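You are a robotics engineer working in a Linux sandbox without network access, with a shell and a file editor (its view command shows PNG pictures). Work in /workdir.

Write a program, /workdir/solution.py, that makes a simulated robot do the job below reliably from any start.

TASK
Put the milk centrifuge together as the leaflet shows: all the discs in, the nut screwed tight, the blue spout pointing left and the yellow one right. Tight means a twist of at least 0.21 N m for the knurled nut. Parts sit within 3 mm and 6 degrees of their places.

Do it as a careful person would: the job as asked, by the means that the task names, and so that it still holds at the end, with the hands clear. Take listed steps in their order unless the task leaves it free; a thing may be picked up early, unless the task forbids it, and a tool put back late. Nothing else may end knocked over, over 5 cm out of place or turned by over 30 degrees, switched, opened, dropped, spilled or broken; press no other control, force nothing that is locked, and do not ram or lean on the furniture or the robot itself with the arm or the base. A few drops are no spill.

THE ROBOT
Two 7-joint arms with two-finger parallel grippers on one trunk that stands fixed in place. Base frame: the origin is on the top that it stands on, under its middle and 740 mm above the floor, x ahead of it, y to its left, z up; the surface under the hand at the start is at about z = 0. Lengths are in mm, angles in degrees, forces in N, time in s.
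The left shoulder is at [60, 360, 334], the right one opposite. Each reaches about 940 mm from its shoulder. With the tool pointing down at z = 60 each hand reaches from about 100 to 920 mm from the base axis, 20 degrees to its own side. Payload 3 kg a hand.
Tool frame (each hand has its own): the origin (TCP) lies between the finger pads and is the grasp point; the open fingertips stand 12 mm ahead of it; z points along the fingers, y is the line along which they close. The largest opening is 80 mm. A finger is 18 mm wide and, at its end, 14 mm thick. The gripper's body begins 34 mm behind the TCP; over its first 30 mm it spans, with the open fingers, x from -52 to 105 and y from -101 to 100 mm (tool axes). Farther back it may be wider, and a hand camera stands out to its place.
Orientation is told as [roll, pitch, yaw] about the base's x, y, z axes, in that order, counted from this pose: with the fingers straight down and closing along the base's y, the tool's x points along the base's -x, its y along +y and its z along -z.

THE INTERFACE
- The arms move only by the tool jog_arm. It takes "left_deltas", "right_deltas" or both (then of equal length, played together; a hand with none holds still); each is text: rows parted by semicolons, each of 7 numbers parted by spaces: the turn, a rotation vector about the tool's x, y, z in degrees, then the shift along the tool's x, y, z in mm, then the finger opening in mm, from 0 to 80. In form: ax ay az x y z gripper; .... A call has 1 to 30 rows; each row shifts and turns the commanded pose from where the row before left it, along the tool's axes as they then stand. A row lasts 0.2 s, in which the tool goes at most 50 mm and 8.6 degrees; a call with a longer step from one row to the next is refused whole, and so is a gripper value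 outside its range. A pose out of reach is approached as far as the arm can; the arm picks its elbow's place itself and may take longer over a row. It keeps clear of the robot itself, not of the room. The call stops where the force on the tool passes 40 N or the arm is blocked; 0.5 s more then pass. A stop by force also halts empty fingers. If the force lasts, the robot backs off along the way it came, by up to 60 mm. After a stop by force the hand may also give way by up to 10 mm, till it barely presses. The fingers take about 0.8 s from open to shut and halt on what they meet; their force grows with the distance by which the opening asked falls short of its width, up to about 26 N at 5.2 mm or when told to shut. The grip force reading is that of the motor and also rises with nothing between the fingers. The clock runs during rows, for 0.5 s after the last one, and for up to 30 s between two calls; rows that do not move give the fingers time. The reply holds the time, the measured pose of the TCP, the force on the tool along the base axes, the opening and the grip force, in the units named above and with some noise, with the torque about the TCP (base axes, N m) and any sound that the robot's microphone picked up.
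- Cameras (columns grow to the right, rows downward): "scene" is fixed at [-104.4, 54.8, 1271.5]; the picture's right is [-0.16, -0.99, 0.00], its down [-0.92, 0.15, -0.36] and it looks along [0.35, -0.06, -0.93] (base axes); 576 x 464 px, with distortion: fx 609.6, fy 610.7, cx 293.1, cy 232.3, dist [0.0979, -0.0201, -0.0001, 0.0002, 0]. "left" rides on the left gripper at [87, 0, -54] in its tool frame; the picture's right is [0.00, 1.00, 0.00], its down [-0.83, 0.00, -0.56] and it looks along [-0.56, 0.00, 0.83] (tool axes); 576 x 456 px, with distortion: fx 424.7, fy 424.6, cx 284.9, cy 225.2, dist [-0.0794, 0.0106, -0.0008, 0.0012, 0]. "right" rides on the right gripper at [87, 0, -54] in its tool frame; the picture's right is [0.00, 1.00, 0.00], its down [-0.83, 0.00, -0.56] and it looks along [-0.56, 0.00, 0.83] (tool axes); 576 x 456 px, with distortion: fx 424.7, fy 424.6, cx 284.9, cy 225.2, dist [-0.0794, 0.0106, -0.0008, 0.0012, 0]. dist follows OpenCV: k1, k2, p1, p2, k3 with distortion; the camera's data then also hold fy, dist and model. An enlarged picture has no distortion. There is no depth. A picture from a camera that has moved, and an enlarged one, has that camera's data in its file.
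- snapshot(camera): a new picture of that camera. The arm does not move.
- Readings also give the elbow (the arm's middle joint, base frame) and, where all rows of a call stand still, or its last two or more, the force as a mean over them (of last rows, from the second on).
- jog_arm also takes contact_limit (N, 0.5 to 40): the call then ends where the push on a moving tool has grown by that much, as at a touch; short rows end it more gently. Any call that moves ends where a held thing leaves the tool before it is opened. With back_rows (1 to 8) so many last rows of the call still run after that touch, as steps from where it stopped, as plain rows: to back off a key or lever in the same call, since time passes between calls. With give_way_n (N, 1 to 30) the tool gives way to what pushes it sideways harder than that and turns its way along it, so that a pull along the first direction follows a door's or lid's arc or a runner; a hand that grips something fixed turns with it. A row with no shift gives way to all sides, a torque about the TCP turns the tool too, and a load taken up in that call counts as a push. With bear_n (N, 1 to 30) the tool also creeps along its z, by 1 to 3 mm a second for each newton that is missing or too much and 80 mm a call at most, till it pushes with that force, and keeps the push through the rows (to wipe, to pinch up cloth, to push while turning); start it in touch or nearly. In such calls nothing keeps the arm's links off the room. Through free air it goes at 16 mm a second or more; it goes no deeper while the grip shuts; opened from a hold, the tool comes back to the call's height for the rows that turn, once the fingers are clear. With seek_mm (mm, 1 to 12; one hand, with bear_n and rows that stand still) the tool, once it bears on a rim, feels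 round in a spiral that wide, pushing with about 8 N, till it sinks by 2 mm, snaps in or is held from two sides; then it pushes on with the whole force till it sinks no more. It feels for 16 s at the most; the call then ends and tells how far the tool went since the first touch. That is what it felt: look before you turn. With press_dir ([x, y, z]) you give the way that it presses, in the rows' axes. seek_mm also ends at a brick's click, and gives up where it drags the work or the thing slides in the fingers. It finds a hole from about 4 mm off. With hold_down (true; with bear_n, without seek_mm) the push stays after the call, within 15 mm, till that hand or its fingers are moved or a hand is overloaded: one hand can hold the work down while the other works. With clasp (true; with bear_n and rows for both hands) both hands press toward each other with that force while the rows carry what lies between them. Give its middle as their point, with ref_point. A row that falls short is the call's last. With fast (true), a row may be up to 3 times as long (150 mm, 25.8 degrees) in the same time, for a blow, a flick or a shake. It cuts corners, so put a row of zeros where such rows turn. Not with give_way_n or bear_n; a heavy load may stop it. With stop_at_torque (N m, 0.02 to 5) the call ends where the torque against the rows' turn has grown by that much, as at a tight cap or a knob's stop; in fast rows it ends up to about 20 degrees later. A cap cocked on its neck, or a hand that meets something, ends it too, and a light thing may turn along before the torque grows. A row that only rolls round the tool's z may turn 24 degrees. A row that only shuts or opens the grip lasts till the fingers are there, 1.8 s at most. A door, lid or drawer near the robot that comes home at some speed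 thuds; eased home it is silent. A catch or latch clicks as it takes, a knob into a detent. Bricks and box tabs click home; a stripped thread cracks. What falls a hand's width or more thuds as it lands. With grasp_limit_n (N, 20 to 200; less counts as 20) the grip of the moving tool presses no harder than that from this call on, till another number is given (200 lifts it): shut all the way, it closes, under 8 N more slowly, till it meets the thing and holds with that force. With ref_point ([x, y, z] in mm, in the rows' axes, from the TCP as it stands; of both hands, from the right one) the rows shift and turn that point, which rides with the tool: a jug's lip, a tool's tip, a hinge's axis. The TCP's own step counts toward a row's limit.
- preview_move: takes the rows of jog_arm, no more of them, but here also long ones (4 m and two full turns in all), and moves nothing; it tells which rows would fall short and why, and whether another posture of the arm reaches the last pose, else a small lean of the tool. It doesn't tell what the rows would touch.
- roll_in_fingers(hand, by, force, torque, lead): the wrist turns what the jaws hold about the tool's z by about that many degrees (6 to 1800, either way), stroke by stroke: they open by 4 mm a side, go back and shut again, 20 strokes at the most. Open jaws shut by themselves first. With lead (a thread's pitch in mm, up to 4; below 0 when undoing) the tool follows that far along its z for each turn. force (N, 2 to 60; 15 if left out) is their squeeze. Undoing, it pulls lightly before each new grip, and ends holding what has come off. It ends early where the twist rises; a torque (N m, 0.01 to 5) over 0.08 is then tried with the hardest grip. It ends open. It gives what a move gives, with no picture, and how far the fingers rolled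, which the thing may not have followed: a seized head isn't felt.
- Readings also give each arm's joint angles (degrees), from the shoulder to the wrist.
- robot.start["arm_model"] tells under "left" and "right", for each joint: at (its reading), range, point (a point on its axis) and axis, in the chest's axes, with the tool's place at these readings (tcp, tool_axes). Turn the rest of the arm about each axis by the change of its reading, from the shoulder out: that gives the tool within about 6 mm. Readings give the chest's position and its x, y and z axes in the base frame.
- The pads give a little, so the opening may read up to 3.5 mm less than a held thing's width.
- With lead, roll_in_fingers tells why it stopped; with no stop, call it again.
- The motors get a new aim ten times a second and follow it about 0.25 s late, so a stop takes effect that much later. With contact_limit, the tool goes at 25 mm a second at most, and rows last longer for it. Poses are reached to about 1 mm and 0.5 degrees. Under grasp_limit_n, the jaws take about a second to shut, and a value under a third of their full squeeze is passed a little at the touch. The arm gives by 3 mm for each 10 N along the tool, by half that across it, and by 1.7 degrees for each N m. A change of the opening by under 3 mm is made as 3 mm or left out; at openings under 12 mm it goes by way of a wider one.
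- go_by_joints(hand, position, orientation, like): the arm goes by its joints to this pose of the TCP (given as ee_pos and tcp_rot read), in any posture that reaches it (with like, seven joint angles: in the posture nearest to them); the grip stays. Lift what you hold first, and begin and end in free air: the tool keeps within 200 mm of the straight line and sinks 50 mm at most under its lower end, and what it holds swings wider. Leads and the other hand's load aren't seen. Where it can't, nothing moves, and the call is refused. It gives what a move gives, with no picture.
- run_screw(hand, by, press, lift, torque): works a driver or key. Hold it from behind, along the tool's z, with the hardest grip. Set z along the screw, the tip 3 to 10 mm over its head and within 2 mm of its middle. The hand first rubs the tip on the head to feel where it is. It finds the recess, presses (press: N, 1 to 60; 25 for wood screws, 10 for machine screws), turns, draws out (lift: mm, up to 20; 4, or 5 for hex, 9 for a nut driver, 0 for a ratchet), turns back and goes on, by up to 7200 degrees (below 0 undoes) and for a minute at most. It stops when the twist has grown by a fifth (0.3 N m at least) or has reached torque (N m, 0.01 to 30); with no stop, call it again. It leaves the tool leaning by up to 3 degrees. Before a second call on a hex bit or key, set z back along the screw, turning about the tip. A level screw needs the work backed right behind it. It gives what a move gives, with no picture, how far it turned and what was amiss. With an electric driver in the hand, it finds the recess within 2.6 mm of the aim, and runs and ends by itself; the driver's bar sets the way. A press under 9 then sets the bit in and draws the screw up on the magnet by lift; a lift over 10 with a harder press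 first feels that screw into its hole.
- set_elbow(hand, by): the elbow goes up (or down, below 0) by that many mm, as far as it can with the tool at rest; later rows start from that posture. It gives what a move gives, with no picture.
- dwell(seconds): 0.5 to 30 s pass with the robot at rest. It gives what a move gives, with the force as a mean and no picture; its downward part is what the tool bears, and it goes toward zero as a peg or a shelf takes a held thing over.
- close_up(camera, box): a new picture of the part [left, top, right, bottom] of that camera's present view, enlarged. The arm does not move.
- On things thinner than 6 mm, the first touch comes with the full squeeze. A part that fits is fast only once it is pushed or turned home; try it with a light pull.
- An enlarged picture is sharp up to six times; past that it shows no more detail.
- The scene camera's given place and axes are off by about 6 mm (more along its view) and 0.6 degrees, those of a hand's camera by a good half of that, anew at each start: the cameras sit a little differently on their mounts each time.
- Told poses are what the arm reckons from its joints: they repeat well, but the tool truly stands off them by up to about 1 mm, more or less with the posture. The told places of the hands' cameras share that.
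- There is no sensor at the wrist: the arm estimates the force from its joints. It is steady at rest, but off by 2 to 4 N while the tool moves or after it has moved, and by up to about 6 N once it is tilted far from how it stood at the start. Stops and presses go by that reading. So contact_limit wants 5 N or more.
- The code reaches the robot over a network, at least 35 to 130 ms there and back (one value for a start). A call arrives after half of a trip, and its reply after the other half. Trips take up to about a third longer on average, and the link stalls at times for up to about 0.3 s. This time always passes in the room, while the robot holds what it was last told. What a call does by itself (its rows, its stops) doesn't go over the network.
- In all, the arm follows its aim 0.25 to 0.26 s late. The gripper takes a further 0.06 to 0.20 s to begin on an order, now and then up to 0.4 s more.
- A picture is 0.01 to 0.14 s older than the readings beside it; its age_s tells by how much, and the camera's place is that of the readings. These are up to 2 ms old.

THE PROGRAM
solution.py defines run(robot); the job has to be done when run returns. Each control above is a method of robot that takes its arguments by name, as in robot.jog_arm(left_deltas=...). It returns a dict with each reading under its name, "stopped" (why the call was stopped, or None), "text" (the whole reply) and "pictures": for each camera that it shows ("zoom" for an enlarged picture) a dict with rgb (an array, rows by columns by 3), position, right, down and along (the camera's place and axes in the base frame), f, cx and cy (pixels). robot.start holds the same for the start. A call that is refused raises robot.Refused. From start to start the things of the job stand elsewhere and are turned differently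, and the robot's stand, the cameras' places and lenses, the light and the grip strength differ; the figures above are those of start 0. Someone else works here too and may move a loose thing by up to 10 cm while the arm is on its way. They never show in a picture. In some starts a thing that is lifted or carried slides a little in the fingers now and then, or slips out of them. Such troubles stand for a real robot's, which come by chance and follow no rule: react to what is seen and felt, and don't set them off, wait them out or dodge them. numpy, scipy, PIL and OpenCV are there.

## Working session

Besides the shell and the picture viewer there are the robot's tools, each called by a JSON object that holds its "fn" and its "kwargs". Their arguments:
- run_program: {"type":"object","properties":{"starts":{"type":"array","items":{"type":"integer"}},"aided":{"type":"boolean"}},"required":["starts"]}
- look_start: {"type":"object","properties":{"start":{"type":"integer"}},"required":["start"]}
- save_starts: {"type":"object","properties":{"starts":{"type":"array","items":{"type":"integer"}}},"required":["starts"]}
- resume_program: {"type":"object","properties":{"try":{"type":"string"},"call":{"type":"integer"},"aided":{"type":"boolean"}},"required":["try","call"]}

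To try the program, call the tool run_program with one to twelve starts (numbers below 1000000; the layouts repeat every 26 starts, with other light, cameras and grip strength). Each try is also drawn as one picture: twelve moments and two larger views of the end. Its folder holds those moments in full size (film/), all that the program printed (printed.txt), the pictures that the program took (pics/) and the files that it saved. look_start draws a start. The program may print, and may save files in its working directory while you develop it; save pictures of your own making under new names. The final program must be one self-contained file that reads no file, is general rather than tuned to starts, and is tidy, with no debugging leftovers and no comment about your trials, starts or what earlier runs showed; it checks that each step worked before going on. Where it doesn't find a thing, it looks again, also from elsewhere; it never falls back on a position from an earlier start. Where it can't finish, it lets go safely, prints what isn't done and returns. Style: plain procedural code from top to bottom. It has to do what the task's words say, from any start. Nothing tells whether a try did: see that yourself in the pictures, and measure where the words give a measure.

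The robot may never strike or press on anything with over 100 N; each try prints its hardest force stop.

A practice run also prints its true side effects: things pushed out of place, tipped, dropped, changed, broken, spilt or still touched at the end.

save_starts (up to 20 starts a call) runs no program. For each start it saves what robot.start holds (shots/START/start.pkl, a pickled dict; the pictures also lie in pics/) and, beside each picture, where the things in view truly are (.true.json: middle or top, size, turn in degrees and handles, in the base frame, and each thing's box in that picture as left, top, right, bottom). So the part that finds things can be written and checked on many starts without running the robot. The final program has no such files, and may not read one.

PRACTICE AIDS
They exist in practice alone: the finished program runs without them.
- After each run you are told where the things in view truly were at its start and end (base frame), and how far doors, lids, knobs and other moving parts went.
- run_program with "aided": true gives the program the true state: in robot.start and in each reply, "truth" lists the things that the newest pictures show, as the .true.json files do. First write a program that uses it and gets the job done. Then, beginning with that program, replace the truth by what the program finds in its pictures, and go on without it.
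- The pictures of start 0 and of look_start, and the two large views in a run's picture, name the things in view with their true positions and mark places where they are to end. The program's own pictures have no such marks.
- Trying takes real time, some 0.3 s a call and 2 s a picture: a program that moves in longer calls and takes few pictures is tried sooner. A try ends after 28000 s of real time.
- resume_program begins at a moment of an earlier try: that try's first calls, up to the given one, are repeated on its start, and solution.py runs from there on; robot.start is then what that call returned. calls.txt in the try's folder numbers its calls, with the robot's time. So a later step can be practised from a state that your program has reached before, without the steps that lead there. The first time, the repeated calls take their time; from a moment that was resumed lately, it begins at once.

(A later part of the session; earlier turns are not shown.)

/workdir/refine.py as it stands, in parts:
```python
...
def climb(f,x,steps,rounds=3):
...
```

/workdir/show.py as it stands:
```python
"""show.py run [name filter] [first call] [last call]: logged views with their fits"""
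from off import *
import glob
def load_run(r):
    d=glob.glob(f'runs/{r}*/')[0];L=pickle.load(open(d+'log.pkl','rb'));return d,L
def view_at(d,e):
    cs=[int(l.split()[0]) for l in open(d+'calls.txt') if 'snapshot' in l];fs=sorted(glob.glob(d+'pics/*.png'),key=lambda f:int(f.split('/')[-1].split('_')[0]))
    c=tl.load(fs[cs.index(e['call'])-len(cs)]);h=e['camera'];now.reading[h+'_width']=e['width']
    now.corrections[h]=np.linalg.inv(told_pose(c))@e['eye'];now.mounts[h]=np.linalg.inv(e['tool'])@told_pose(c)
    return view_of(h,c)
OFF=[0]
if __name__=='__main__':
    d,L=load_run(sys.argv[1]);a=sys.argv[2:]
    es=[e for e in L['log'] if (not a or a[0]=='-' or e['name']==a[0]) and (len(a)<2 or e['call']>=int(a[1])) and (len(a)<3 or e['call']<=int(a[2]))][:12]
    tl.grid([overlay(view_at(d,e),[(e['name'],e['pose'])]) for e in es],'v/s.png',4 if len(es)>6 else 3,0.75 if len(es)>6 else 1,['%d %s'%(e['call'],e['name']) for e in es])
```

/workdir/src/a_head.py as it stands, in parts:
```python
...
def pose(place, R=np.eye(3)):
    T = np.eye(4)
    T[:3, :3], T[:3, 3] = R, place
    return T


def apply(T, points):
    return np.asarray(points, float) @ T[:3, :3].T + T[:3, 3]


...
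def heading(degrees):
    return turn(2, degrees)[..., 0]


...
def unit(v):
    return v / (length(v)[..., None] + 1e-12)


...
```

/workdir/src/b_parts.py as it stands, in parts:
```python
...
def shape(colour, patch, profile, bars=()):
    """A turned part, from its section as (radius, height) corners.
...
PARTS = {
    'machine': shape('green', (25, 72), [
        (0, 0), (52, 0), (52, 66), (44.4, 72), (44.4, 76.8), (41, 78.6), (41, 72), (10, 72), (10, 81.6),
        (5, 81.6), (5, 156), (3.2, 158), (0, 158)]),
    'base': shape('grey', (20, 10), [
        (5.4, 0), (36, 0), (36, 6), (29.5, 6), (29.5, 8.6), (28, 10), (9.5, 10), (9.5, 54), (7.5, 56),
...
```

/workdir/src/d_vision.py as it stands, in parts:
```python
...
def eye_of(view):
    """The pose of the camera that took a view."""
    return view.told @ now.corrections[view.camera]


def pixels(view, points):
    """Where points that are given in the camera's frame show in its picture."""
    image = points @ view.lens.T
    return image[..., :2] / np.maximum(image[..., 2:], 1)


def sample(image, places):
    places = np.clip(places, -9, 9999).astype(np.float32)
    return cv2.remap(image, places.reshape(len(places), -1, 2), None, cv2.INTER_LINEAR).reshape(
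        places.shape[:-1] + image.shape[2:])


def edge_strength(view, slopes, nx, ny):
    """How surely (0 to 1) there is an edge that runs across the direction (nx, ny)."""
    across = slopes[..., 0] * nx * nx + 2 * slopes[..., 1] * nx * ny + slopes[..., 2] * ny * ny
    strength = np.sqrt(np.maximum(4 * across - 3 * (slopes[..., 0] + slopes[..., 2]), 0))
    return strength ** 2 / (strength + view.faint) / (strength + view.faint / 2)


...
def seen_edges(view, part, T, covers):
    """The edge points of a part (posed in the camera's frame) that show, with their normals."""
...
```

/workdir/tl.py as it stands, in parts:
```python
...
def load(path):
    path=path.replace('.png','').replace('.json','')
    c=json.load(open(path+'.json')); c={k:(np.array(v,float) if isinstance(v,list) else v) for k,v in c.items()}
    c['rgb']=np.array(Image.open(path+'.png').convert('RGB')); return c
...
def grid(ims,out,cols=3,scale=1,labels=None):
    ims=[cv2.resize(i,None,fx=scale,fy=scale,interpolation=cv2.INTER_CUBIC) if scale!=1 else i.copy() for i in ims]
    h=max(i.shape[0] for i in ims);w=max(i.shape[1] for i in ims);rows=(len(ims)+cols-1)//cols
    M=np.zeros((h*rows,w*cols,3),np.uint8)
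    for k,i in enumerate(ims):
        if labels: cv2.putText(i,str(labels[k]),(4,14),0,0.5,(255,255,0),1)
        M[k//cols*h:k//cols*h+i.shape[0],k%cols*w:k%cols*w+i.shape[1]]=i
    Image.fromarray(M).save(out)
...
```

View /workdir/v/s.png

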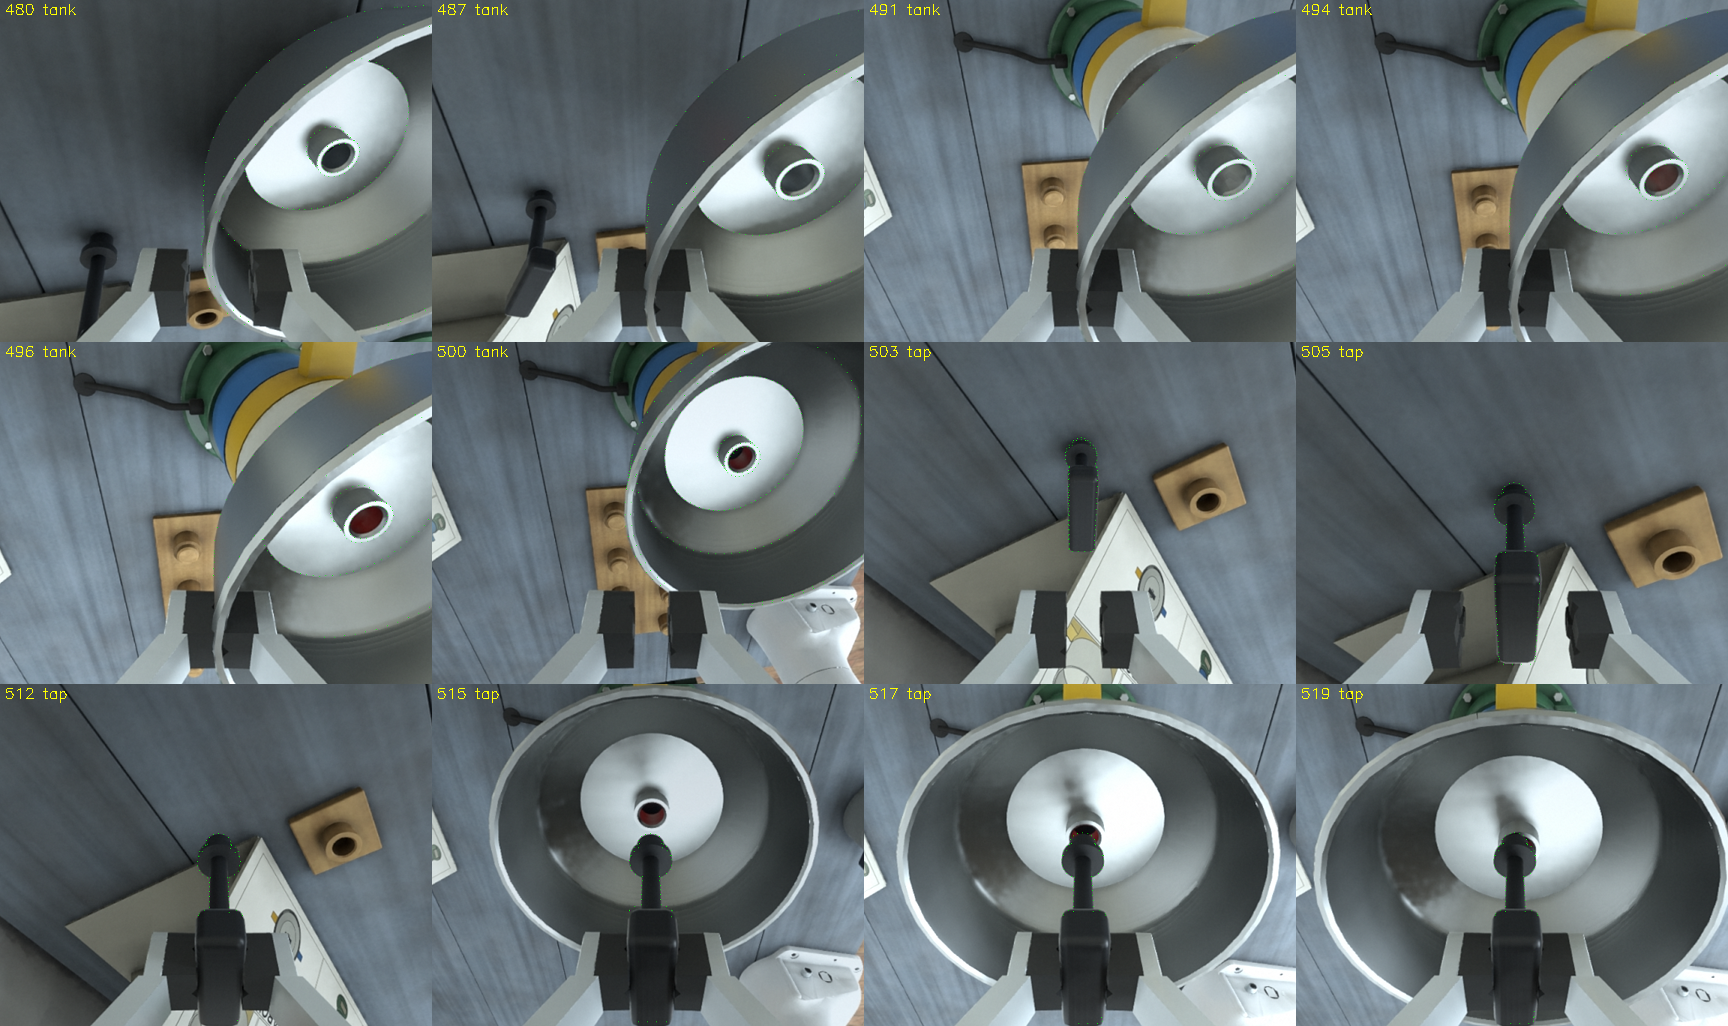

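```bash
cd /workdir; cat refine.py t7.py; python3 - <<'E'
from show import *
d,L=load_run('014')
for e in L['log']:
    if e['held']:
        G=np.linalg.inv(e['tool'])@e['pose'];print(e['call'],e['camera'],e['name'],G[:3,3],np.degrees(G[:2,2]))
print(pickle.loads(L['states'][318])['machine'][:3,3])
es=[e for e in L['log'] if e['call'] in (376,384,388,390,394,402,409,418,420,424,442,448)]
def big(e):
    v=view_at(d,e);im=np.clip(v.rgb,0,255).astype(np.uint8)
    Tc=np.linalg.inv(eye_of(v))@e['pose'];p,n=seen_edges(v,PARTS[e['name']],Tc,())
    for u in pixels(v,apply(Tc,p)): cv2.circle(im,(int(round(u[0])),int(round(u[1]))),1,(255,0,255),-1)
    return im
tl.grid([big(e) for e in es],'v/s.png',4,0.85,['%d %s'%(e['call'],e['name']) for e in es])
E
```

```text
from off import *
def soft(view,s):
    k='soft%s'%s
    if not hasattr(view,k): setattr(view,k,cv2.GaussianBlur(view.slopes,(0,0),s))
    return getattr(view,k)
def score(views,part,Ts,s):
    tot=0
    for v,T in zip(views,Ts):
        Tc=np.linalg.inv(eye_of(v))@T
        p,n=seen_edges(v,part,Tc,())
        if not len(p): continue
        sl=sample(soft(v,s),pixels(v,apply(Tc,p)))
        e=edge_strength(v,sl,n[:,0],n[:,1])
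        tot+=e.mean()
    return tot/len(views)
def climb(f,x,steps,rounds=3):
    x=np.array(x,float);b=f(x)
    for r in range(rounds):
        for i in range(len(x)):
            if steps[i]==0: continue
            c=[]
            for d in (-3,-2,-1,-.4,.4,1,2,3):
                y=x.copy();y[i]+=d*steps[i];c.append((f(y),d))
            q,d=max(c)
            if q>b: b=q;x[i]+=d*steps[i]
    return x,b
from refine import *
from t6 import sets,V,SH,S6
ims=[]
def go(name,views,groups,build,x0,steps,p0):
    n=len(x0);x=np.r_[x0,np.ravel(p0)];st=np.r_[steps,np.tile([.5,.5,1.5 if PARTS[name].bars else 0],len(p0))]
    Ts=lambda x:[pose([*x[n+3*g:n+3*g+2],0],turn(2,x[n+3*g+2])) for g in groups]
    for s,k in ((3,1.5),(1.5,.6),(0.7,.25)):
        x,b=climb(lambda x:score(views,build(x),Ts(x),s),x,st*k,2)
    print(name,x.round(1),round(b,2));PARTS[name]=build(x)
    for v,T in zip(views,Ts(x)): ims.append(overlay(v,[(name,T)],1))
go('tap',sets['tap'][0],[0,0,0],lambda x:shape('black',(3,82),[(0,0),(x[0],0),(x[0],x[1]),(x[2],x[1]),(x[2],x[3]),(x[4],x[3]),(x[4],69),(0,69)],[bar((0,0,x[5]),0,x[6:9])]),[7,12,10,16,4,75,21.5,6.5,6.5],[.4]*9,[(604.3,-368.5,62)])
go('blue spout',sets['blue spout'][0],[0,0],lambda x:shape('blue',(47,52),[(45.2,0),(48.6,0),(48.6,52),(45.2,52)],[bar((x[0],0,x[1]),x[2],x[3:6],x[6])]),[75,22,12,28,11,7,1.5],[.7,1,1.5,.7,.5,.5,.4],[(217.2,-340.4,114)])
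go('yellow spout',sets['yellow spout'][0],[0,0],lambda x:shape('blue',(47,52),[(41.5, 0), (44.5, 0), (44.5, 5), (48.6, 5), (48.6, 38), (45.2, 38), (45.2, 8), (41.5, 8)],[bar((x[0],0,x[1]),x[2],x[3:6],x[6])]),[75,19,12,28,11,7,1.5],[.7,1,1.5,.7,.5,.5,.4],[(227,-523.8,-142)])
go('tank',sets['tank'][0],[0,0],lambda x:shape('grey',(28,18),[(8,0),(x[0],0),(x[0],5),(x[1],5),(x[1],x[2]),(x[3],x[4]),(x[5],x[6]),(x[7],x[6]),(x[8],x[9]),(x[10],x[11]),(x[12],x[11]),(x[12],x[13]),(x[14],x[13])]),[44.5,47,14,71,36,75,72,72.5,68,36,44,18,10.6,31,8],[.6]*15,[(474.7,-426.2,0)])
tl.grid(ims[:12],'v/s.png',3,1)
329 left hood [ 0.52 -0.62 55.74] [ 0.25 -0.08]
332 left hood [ 0.51 -0.54 55.74] [ 0.26 -0.18]
335 left hood [ 0.48 -0.51 55.77] [ 0.26 -0.22]
338 left hood [ 0.69 -0.58 55.67] [ 0.05 -0.11]
355 right nut [-2.4  -0.8  15.05] [ 0.9  -0.16]
359 right nut [-2.8  -0.83 15.36] [0.96 0.17]
361 right nut [-0.67 -0.83 14.06] [0.05 0.08]
363 right nut [-3.77 -0.97 16.34] [1.12 0.74]
384 left blue spout [-1.05 46.15 53.92] [ 0.88 -0.66]
386 left blue spout [-1.19 46.14 54.1 ] [ 1.01 -0.56]
388 left blue spout [-1.07 45.89 53.59] [ 1.16 -0.47]
390 left blue spout [-1.24 46.05 54.63] [ 0.76 -0.26]
409 right yellow spout [-0.02 45.48 33.22] [-0.35  0.42]
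415 right yellow spout [ 0.07 45.46 33.22] [-0.33  0.51]
418 right yellow spout [-0.04 45.65 35.46] [-1.93  0.59]
420 right yellow spout [-0.98 45.11 34.27] [ 1.55 -0.21]
436 right chamber [ 0.45 45.67 38.46] [0.79 0.08]
440 right chamber [ 0.13 45.77 38.11] [ 2.05 -0.48]
442 right chamber [ 0.56 45.54 38.44] [0.76 0.19]
444 right chamber [ 0.12 45.82 37.96] [ 2.12 -0.6 ]
464 right float [-1.3  -0.81 17.59] [-2.54  0.23]
467 right float [-1.2  -0.77 17.52] [-2.64 -0.01]
469 right float [-1.47 -0.92 17.76] [-2.48  0.44]
471 right float [-1.43 -0.48 17.08] [ 0.35 -0.7 ]
487 right tank [ 1.73 61.66 79.59] [2.16 7.47]
491 right tank [ 3.52 60.31 77.88] [0.67 8.18]
494 right tank [ 3.59 60.24 77.8 ] [0.63 8.22]
496 right tank [ 3.65 60.43 77.57] [0.68 8.07]
512 right tap [-2.85 -0.53 79.77] [ 0.69 -0.21]
515 right tap [-3.71 -0.46 81.42] [ 1.28 -0.33]
517 right tap [-3.09 -0.53 81.21] [-0.07 -0.17]
519 right tap [-3.05 -0.5  81.21] [-0.11 -0.24]
[ 309.64 -100.49    0.  ]
```

View /workdir/v/s.png

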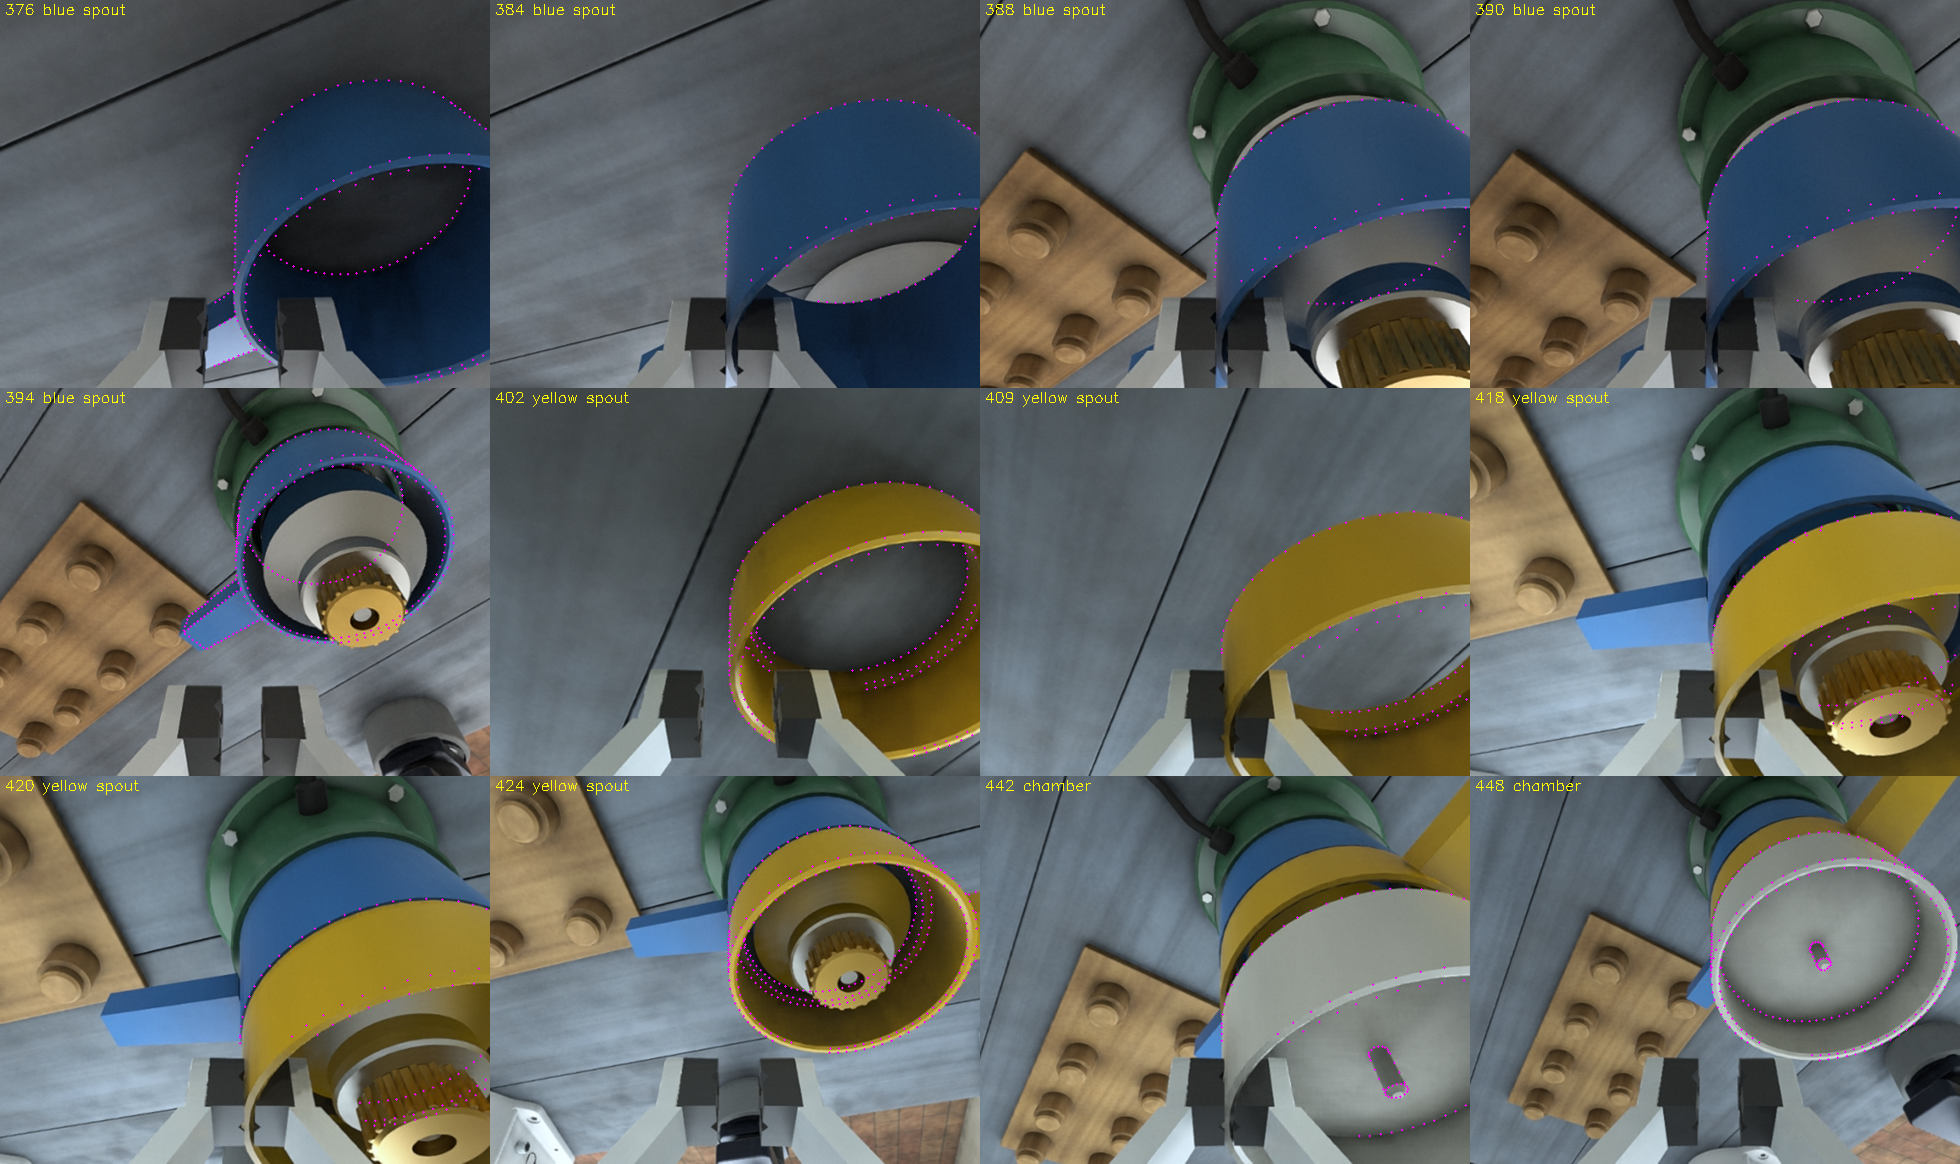

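```bash
cd /workdir; cat > t13.py <<'E'
from show import *
from refine import soft,climb
from scipy.ndimage import maximum_filter
d,L=load_run('014')
E={e['call']:e for e in L['log']}
def ring_score(v,T,R,Zs,s=0.6,n=72,part=None):
    a=np.linspace(0,360,n,endpoint=False)
    Tc=np.linalg.inv(eye_of(v))@T
    P=R[...,None,None]*heading(a)+Zs[...,None,None]*Z
    uv=pixels(v,apply(Tc,P));t=unit(pixels(v,apply(Tc,P+0.1*heading(a+90)))-uv)
    sh=uv.shape[:-1];uv2=uv.reshape(-1,n,2)
    sl=sample(v.slopes,uv2).reshape(sh+(3,));fr=sample(v.free,uv2).reshape(sh)
    e=edge_strength(v,sl,t[...,1],-t[...,0])
    return (e*fr).sum(-1),fr.sum(-1)
def peaks(items,rr,zz,top=14):
    R,Zs=np.meshgrid(np.arange(*rr,0.2),np.arange(*zz,0.4));S=0;N=0
    for v,T in items:
        o=[ring_score(v,T,R[i:i+10],Zs[i:i+10]) for i in range(0,len(R),10)]
        S=S+np.vstack([a for a,b in o]);N=N+np.vstack([b for a,b in o])
    S=S/np.maximum(N,1);m=S==maximum_filter(S,size=(5,5));idx=np.argsort(-S[m])[:top]
    return [(float(R[m][i].round(1)),float(Zs[m][i].round(1)),round(float(S[m][i]),2)) for i in idx],S
if __name__=='__main__':
    for c,e in E.items(): print(c,e['name'],end='; ')
    print()
    ims=[]
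    for name,calls,zs,rr,zz in (('blue spout',(374,376,394),(0,0,72),(40,52),(-4,58)),('yellow spout',(400,402,424),(0,0,118),(38,52),(-4,44)),('chamber',(427,429,448),(0,0,150),(38,52),(-4,46)),('float',(452,454,475),(0,0,168),(18,30),(-4,20)),('tank',(478,480,500),(0,0,186),(40,79),(-2,76))):
        vs=[view_at(d,E[c]) for c in calls]
        for v,c in zip(vs,calls): v.eye=E[c]['eye']
        eye_of=lambda v:v.eye
        Ts=[pose([*E[c]['pose'][:2,3],z]) for c,z in zip(calls,zs)]
        for it in range(3):
            pk,S=peaks(list(zip(vs,Ts)),rr,zz)
            Rr,Zz=np.array(pk[:4])[:,:2].T
            for k,v in enumerate(vs):
                x,b=climb(lambda x:ring_score(v,pose([*x,zs[k]]),Rr,Zz)[0].sum(),Ts[k][:2,3],[.25,.25],2);Ts[k]=pose([*x,zs[k]])
        print(name,[T[:2,3].round(1).tolist() for T in Ts],pk[:10])
        ims.append(cv2.resize(cv2.applyColorMap(np.clip(S[::-1]*400,0,255).astype(np.uint8),cv2.COLORMAP_JET)[...,::-1],None,fx=2,fy=4,interpolation=0))
    tl.grid(ims,'v/s.png',5)
E
python3 t13.py
```

```text
320 hood; 322 hood; 329 hood; 332 hood; 335 hood; 338 hood; 342 hood; 346 nut; 348 nut; 355 nut; 359 nut; 361 nut; 363 nut; 370 nut; 374 blue spout; 376 blue spout; 384 blue spout; 386 blue spout; 388 blue spout; 390 blue spout; 394 blue spout; 400 yellow spout; 402 yellow spout; 409 yellow spout; 415 yellow spout; 418 yellow spout; 420 yellow spout; 424 yellow spout; 427 chamber; 429 chamber; 436 chamber; 440 chamber; 442 chamber; 444 chamber; 448 chamber; 452 float; 454 float; 464 float; 467 float; 469 float; 471 float; 475 float; 478 tank; 480 tank; 487 tank; 491 tank; 494 tank; 496 tank; 500 tank; 503 tap; 505 tap; 512 tap; 515 tap; 517 tap; 519 tap; 523 tap; 
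blue spout [[216.5, -339.7], [216.3, -339.1], [309.9, -101.0]] [(45.4, 49.2, 0.74), (46.4, 50.8, 0.66), (48.6, 50.4, 0.57), (47.6, 48.0, 0.49), (48.2, -3.6, 0.35), (43.4, 42.8, 0.32), (48.8, -0.8, 0.3), (44.4, 41.2, 0.27), (51.6, 43.2, 0.25), (46.2, -1.6, 0.23)]
yellow spout [[227.3, -523.1], [227.3, -523.3], [309.0, -101.1]] [(45.4, 35.2, 0.84), (46.4, 36.8, 0.74), (48.6, 36.4, 0.73), (47.4, 33.6, 0.61), (48.6, 4.4, 0.49), (41.4, -1.2, 0.36), (38.0, 17.2, 0.35), (40.0, 14.4, 0.33), (42.8, 27.6, 0.31), (38.0, 12.4, 0.31)]
chamber [[444.6, -183.7], [444.8, -183.9], [308.5, -101.0]] [(48.6, 40.4, 0.79), (45.4, 39.2, 0.74), (46.2, 40.8, 0.62), (46.8, 42.0, 0.61), (49.0, 6.4, 0.56), (47.2, 37.2, 0.45), (40.4, 19.6, 0.39), (49.2, 35.6, 0.39), (38.6, 22.0, 0.37), (39.2, 21.2, 0.37)]
float [[616.2, -504.8], [616.2, -505.0], [309.4, -101.5]] [(25.0, 13.2, 0.72), (23.0, 15.2, 0.62), (27.8, 8.8, 0.34), (25.4, 2.4, 0.33), (24.8, 0.4, 0.33), (23.4, -3.2, 0.26), (20.8, 3.2, 0.15), (18.4, -1.6, 0.15), (18.4, 4.8, 0.15), (19.2, -0.0, 0.14)]
tank [[476.7, -427.0], [476.8, -427.2], [307.8, -99.7]] [(71.2, 72.0, 0.85), (75.0, 72.0, 0.73), (72.0, 73.6, 0.73), (74.2, 74.0, 0.72), (74.6, 70.4, 0.71), (44.8, 10.8, 0.71), (72.8, 70.8, 0.61), (68.2, 31.2, 0.52), (64.4, 34.8, 0.5), (70.6, 74.8, 0.46)]
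```

View /workdir/v/s.png

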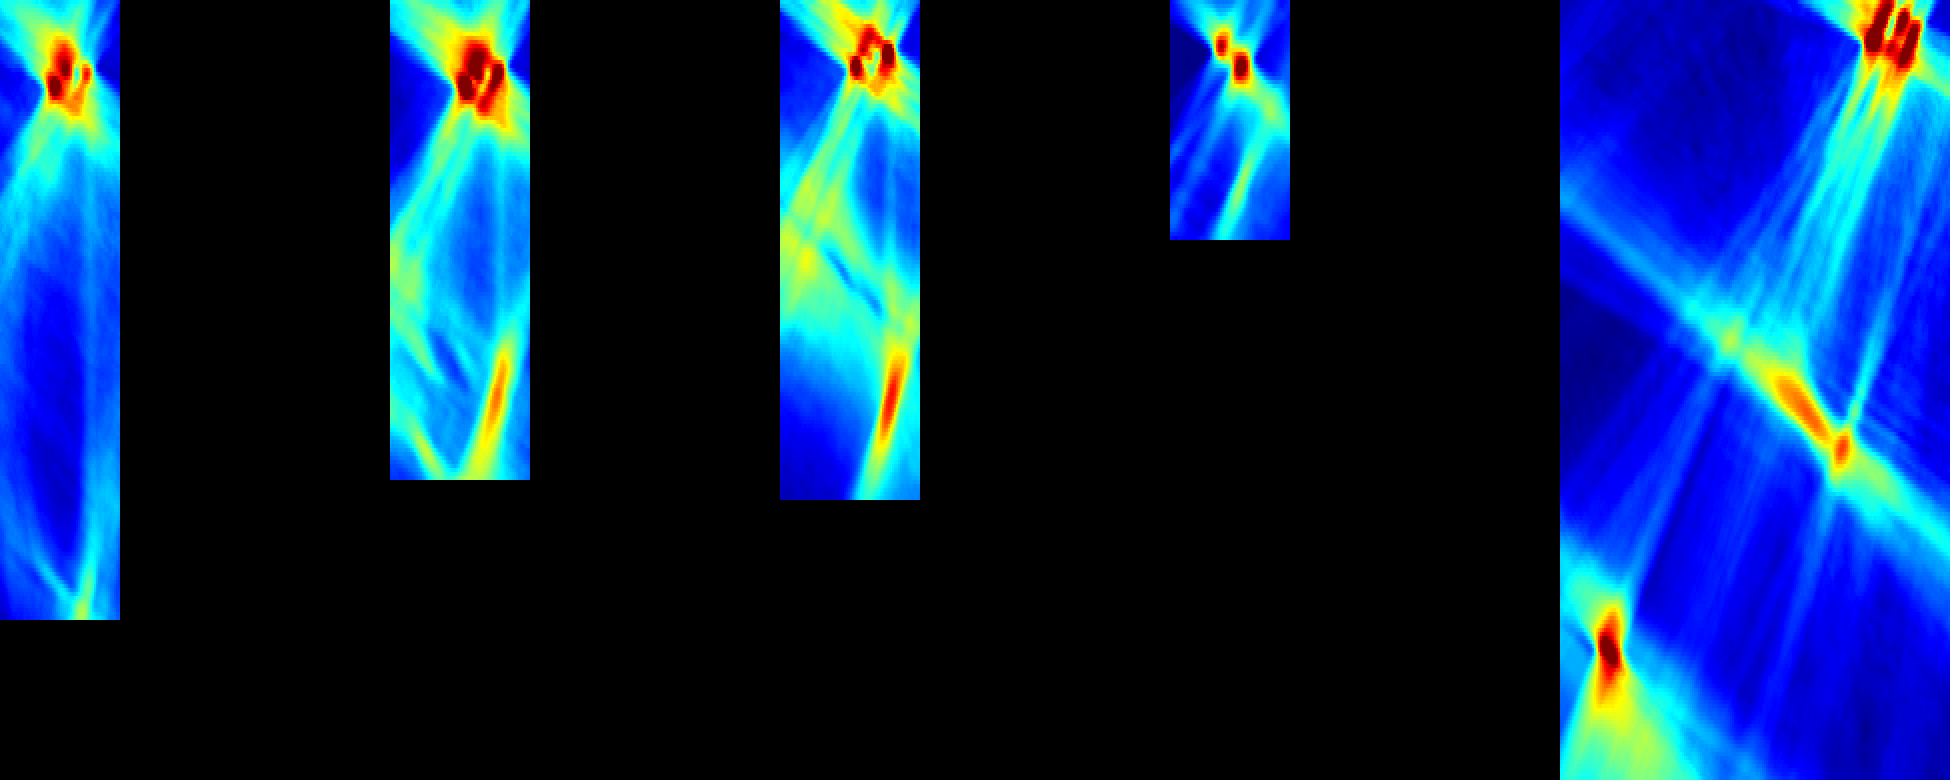

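```bash
cd /workdir; python3 - <<'E'
import json,glob,collections
seen=collections.defaultdict(dict)
for s in range(20):
    for f in glob.glob(f'shots/{s}/pics/*.true.json'):
        d=json.load(open(f))
        for t in (d if isinstance(d,list) else d.get('things',d)):
            seen[t['name']][(s,tuple(t.get('centre',())))]=t
for n,v in seen.items():
    print(n,len(v),collections.Counter((tuple(t.get('size',())),tuple(t.get('foot_top_z',())),t.get('tilt')) for t in v.values()).most_common(9))
E
```

```text
bowl base 20 [(((72.0, 72.0, 56.0), (0.0, 56.0), 0), 20)]
rubber ring 20 [(((71.0, 71.0, 8.0), (0.0, 8.0), 0), 20)]
feed cone 20 [(((56.0, 56.0, 48.0), (0.0, 48.0), 0), 20)]
cone disc 139 [(((58.0, 58.0, 13.0), (18.0, 32.0), 0), 102), (((58.0, 58.0, 13.0), (0.0, 13.0), 0), 19), (((58.0, 58.0, 13.0), (-1.0, 23.0), 9), 3), (((58.0, 58.0, 13.0), (-1.0, 25.0), 11), 2), (((58.0, 58.0, 13.0), (-1.0, 23.0), 8), 2), (((58.0, 58.0, 13.0), (0.0, 22.0), 9), 1), (((58.0, 58.0, 13.0), (0.0, 23.0), 9), 1), (((58.0, 58.0, 13.0), (-1.0, 24.0), 10), 1), (((58.0, 58.0, 13.0), (-1.0, 26.0), 12), 1)]
brass top disc 20 [(((58.0, 58.0, 22.0), (18.0, 40.0), 0), 11), (((58.0, 58.0, 22.0), (0.0, 22.0), 0), 9)]
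bowl hood 20 [(((72.0, 72.0, 52.0), (0.0, 52.0), 0), 20)]
skim milk spout 20 [(((153.0, 97.0, 52.0), (0.0, 52.0), 0), 20)]
cream spout 16 [(((153.0, 97.0, 38.0), (0.0, 38.0), 0), 16)]
float chamber 20 [(((97.0, 97.0, 42.0), (0.0, 42.0), 0), 20)]
red float 18 [(((50.0, 50.0, 16.0), (0.0, 16.0), 0), 18)]
milk bowl 6 [(((150.0, 150.0, 72.0), (0.0, 72.0), 0), 6)]
tap plug 1 [(((44.0, 20.0, 82.0), (0.0, 82.0), 0), 1)]
```

```bash
cd /workdir; cat t5.py; python3 - <<'E'
import tl,numpy as np
from PIL import Image
ims=[np.array(Image.open(f'shots/{s}/pics/000_scene.png').convert('RGB'))[40:330] for s in (1,2,3,4,6,8,9,10,11)]
tl.grid(ims,'v/a.png',3,1.1,[1,2,3,4,6,8,9,10,11])
E
```

```text
from off import *
import glob
for s in map(int,sys.argv[1:]):
    D,vs,M=load_survey(s)
    now.machine=M
    now.table={h:table_colour([v for v in vs if v.camera==h]) for h in HANDS}
    t=time.time()
    now.leaflet,q=locate(vs,'leaflet',pose([285,-14,0])@M,(15,15,0,0,0,1.5))
    print('leaflet',(now.leaflet-M)[:2,3],yaw_of(now.leaflet),q,time.time()-t)
    f=find(vs,ORDER,[])
    print(time.time()-t,len(f))
    tr=[truth_pose(t) for t in json.load(open(glob.glob(f'shots/{s}/pics/*scene*.true.json')[0]))['things']]
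    for n in dict.fromkeys(ORDER):
        o=[round(float(a.score),2) for a in now.options if a.name==n and not any(apart(a.pose,b.pose)<5 for b in f if b.name==n)]
        for a in f:
            if a.name==n:
                e=[(a.pose-T)[:3,3].round(1) for m,T in tr if m==n and apart(a.pose,T)<30]
                print('  ',n,a.pose[:3,3].round(1),'yaw %.0f tilt %.0f score %.2f'%(yaw_of(a.pose),tilt_of(a.pose),a.score),e)
        print('      others',n,sorted(o)[::-1][:4])
    tl.grid([overlay(v,[(a.name,a.pose) for a in f]+[('leaflet',now.leaflet)]) for v in vs],'v/s.png',3)
```

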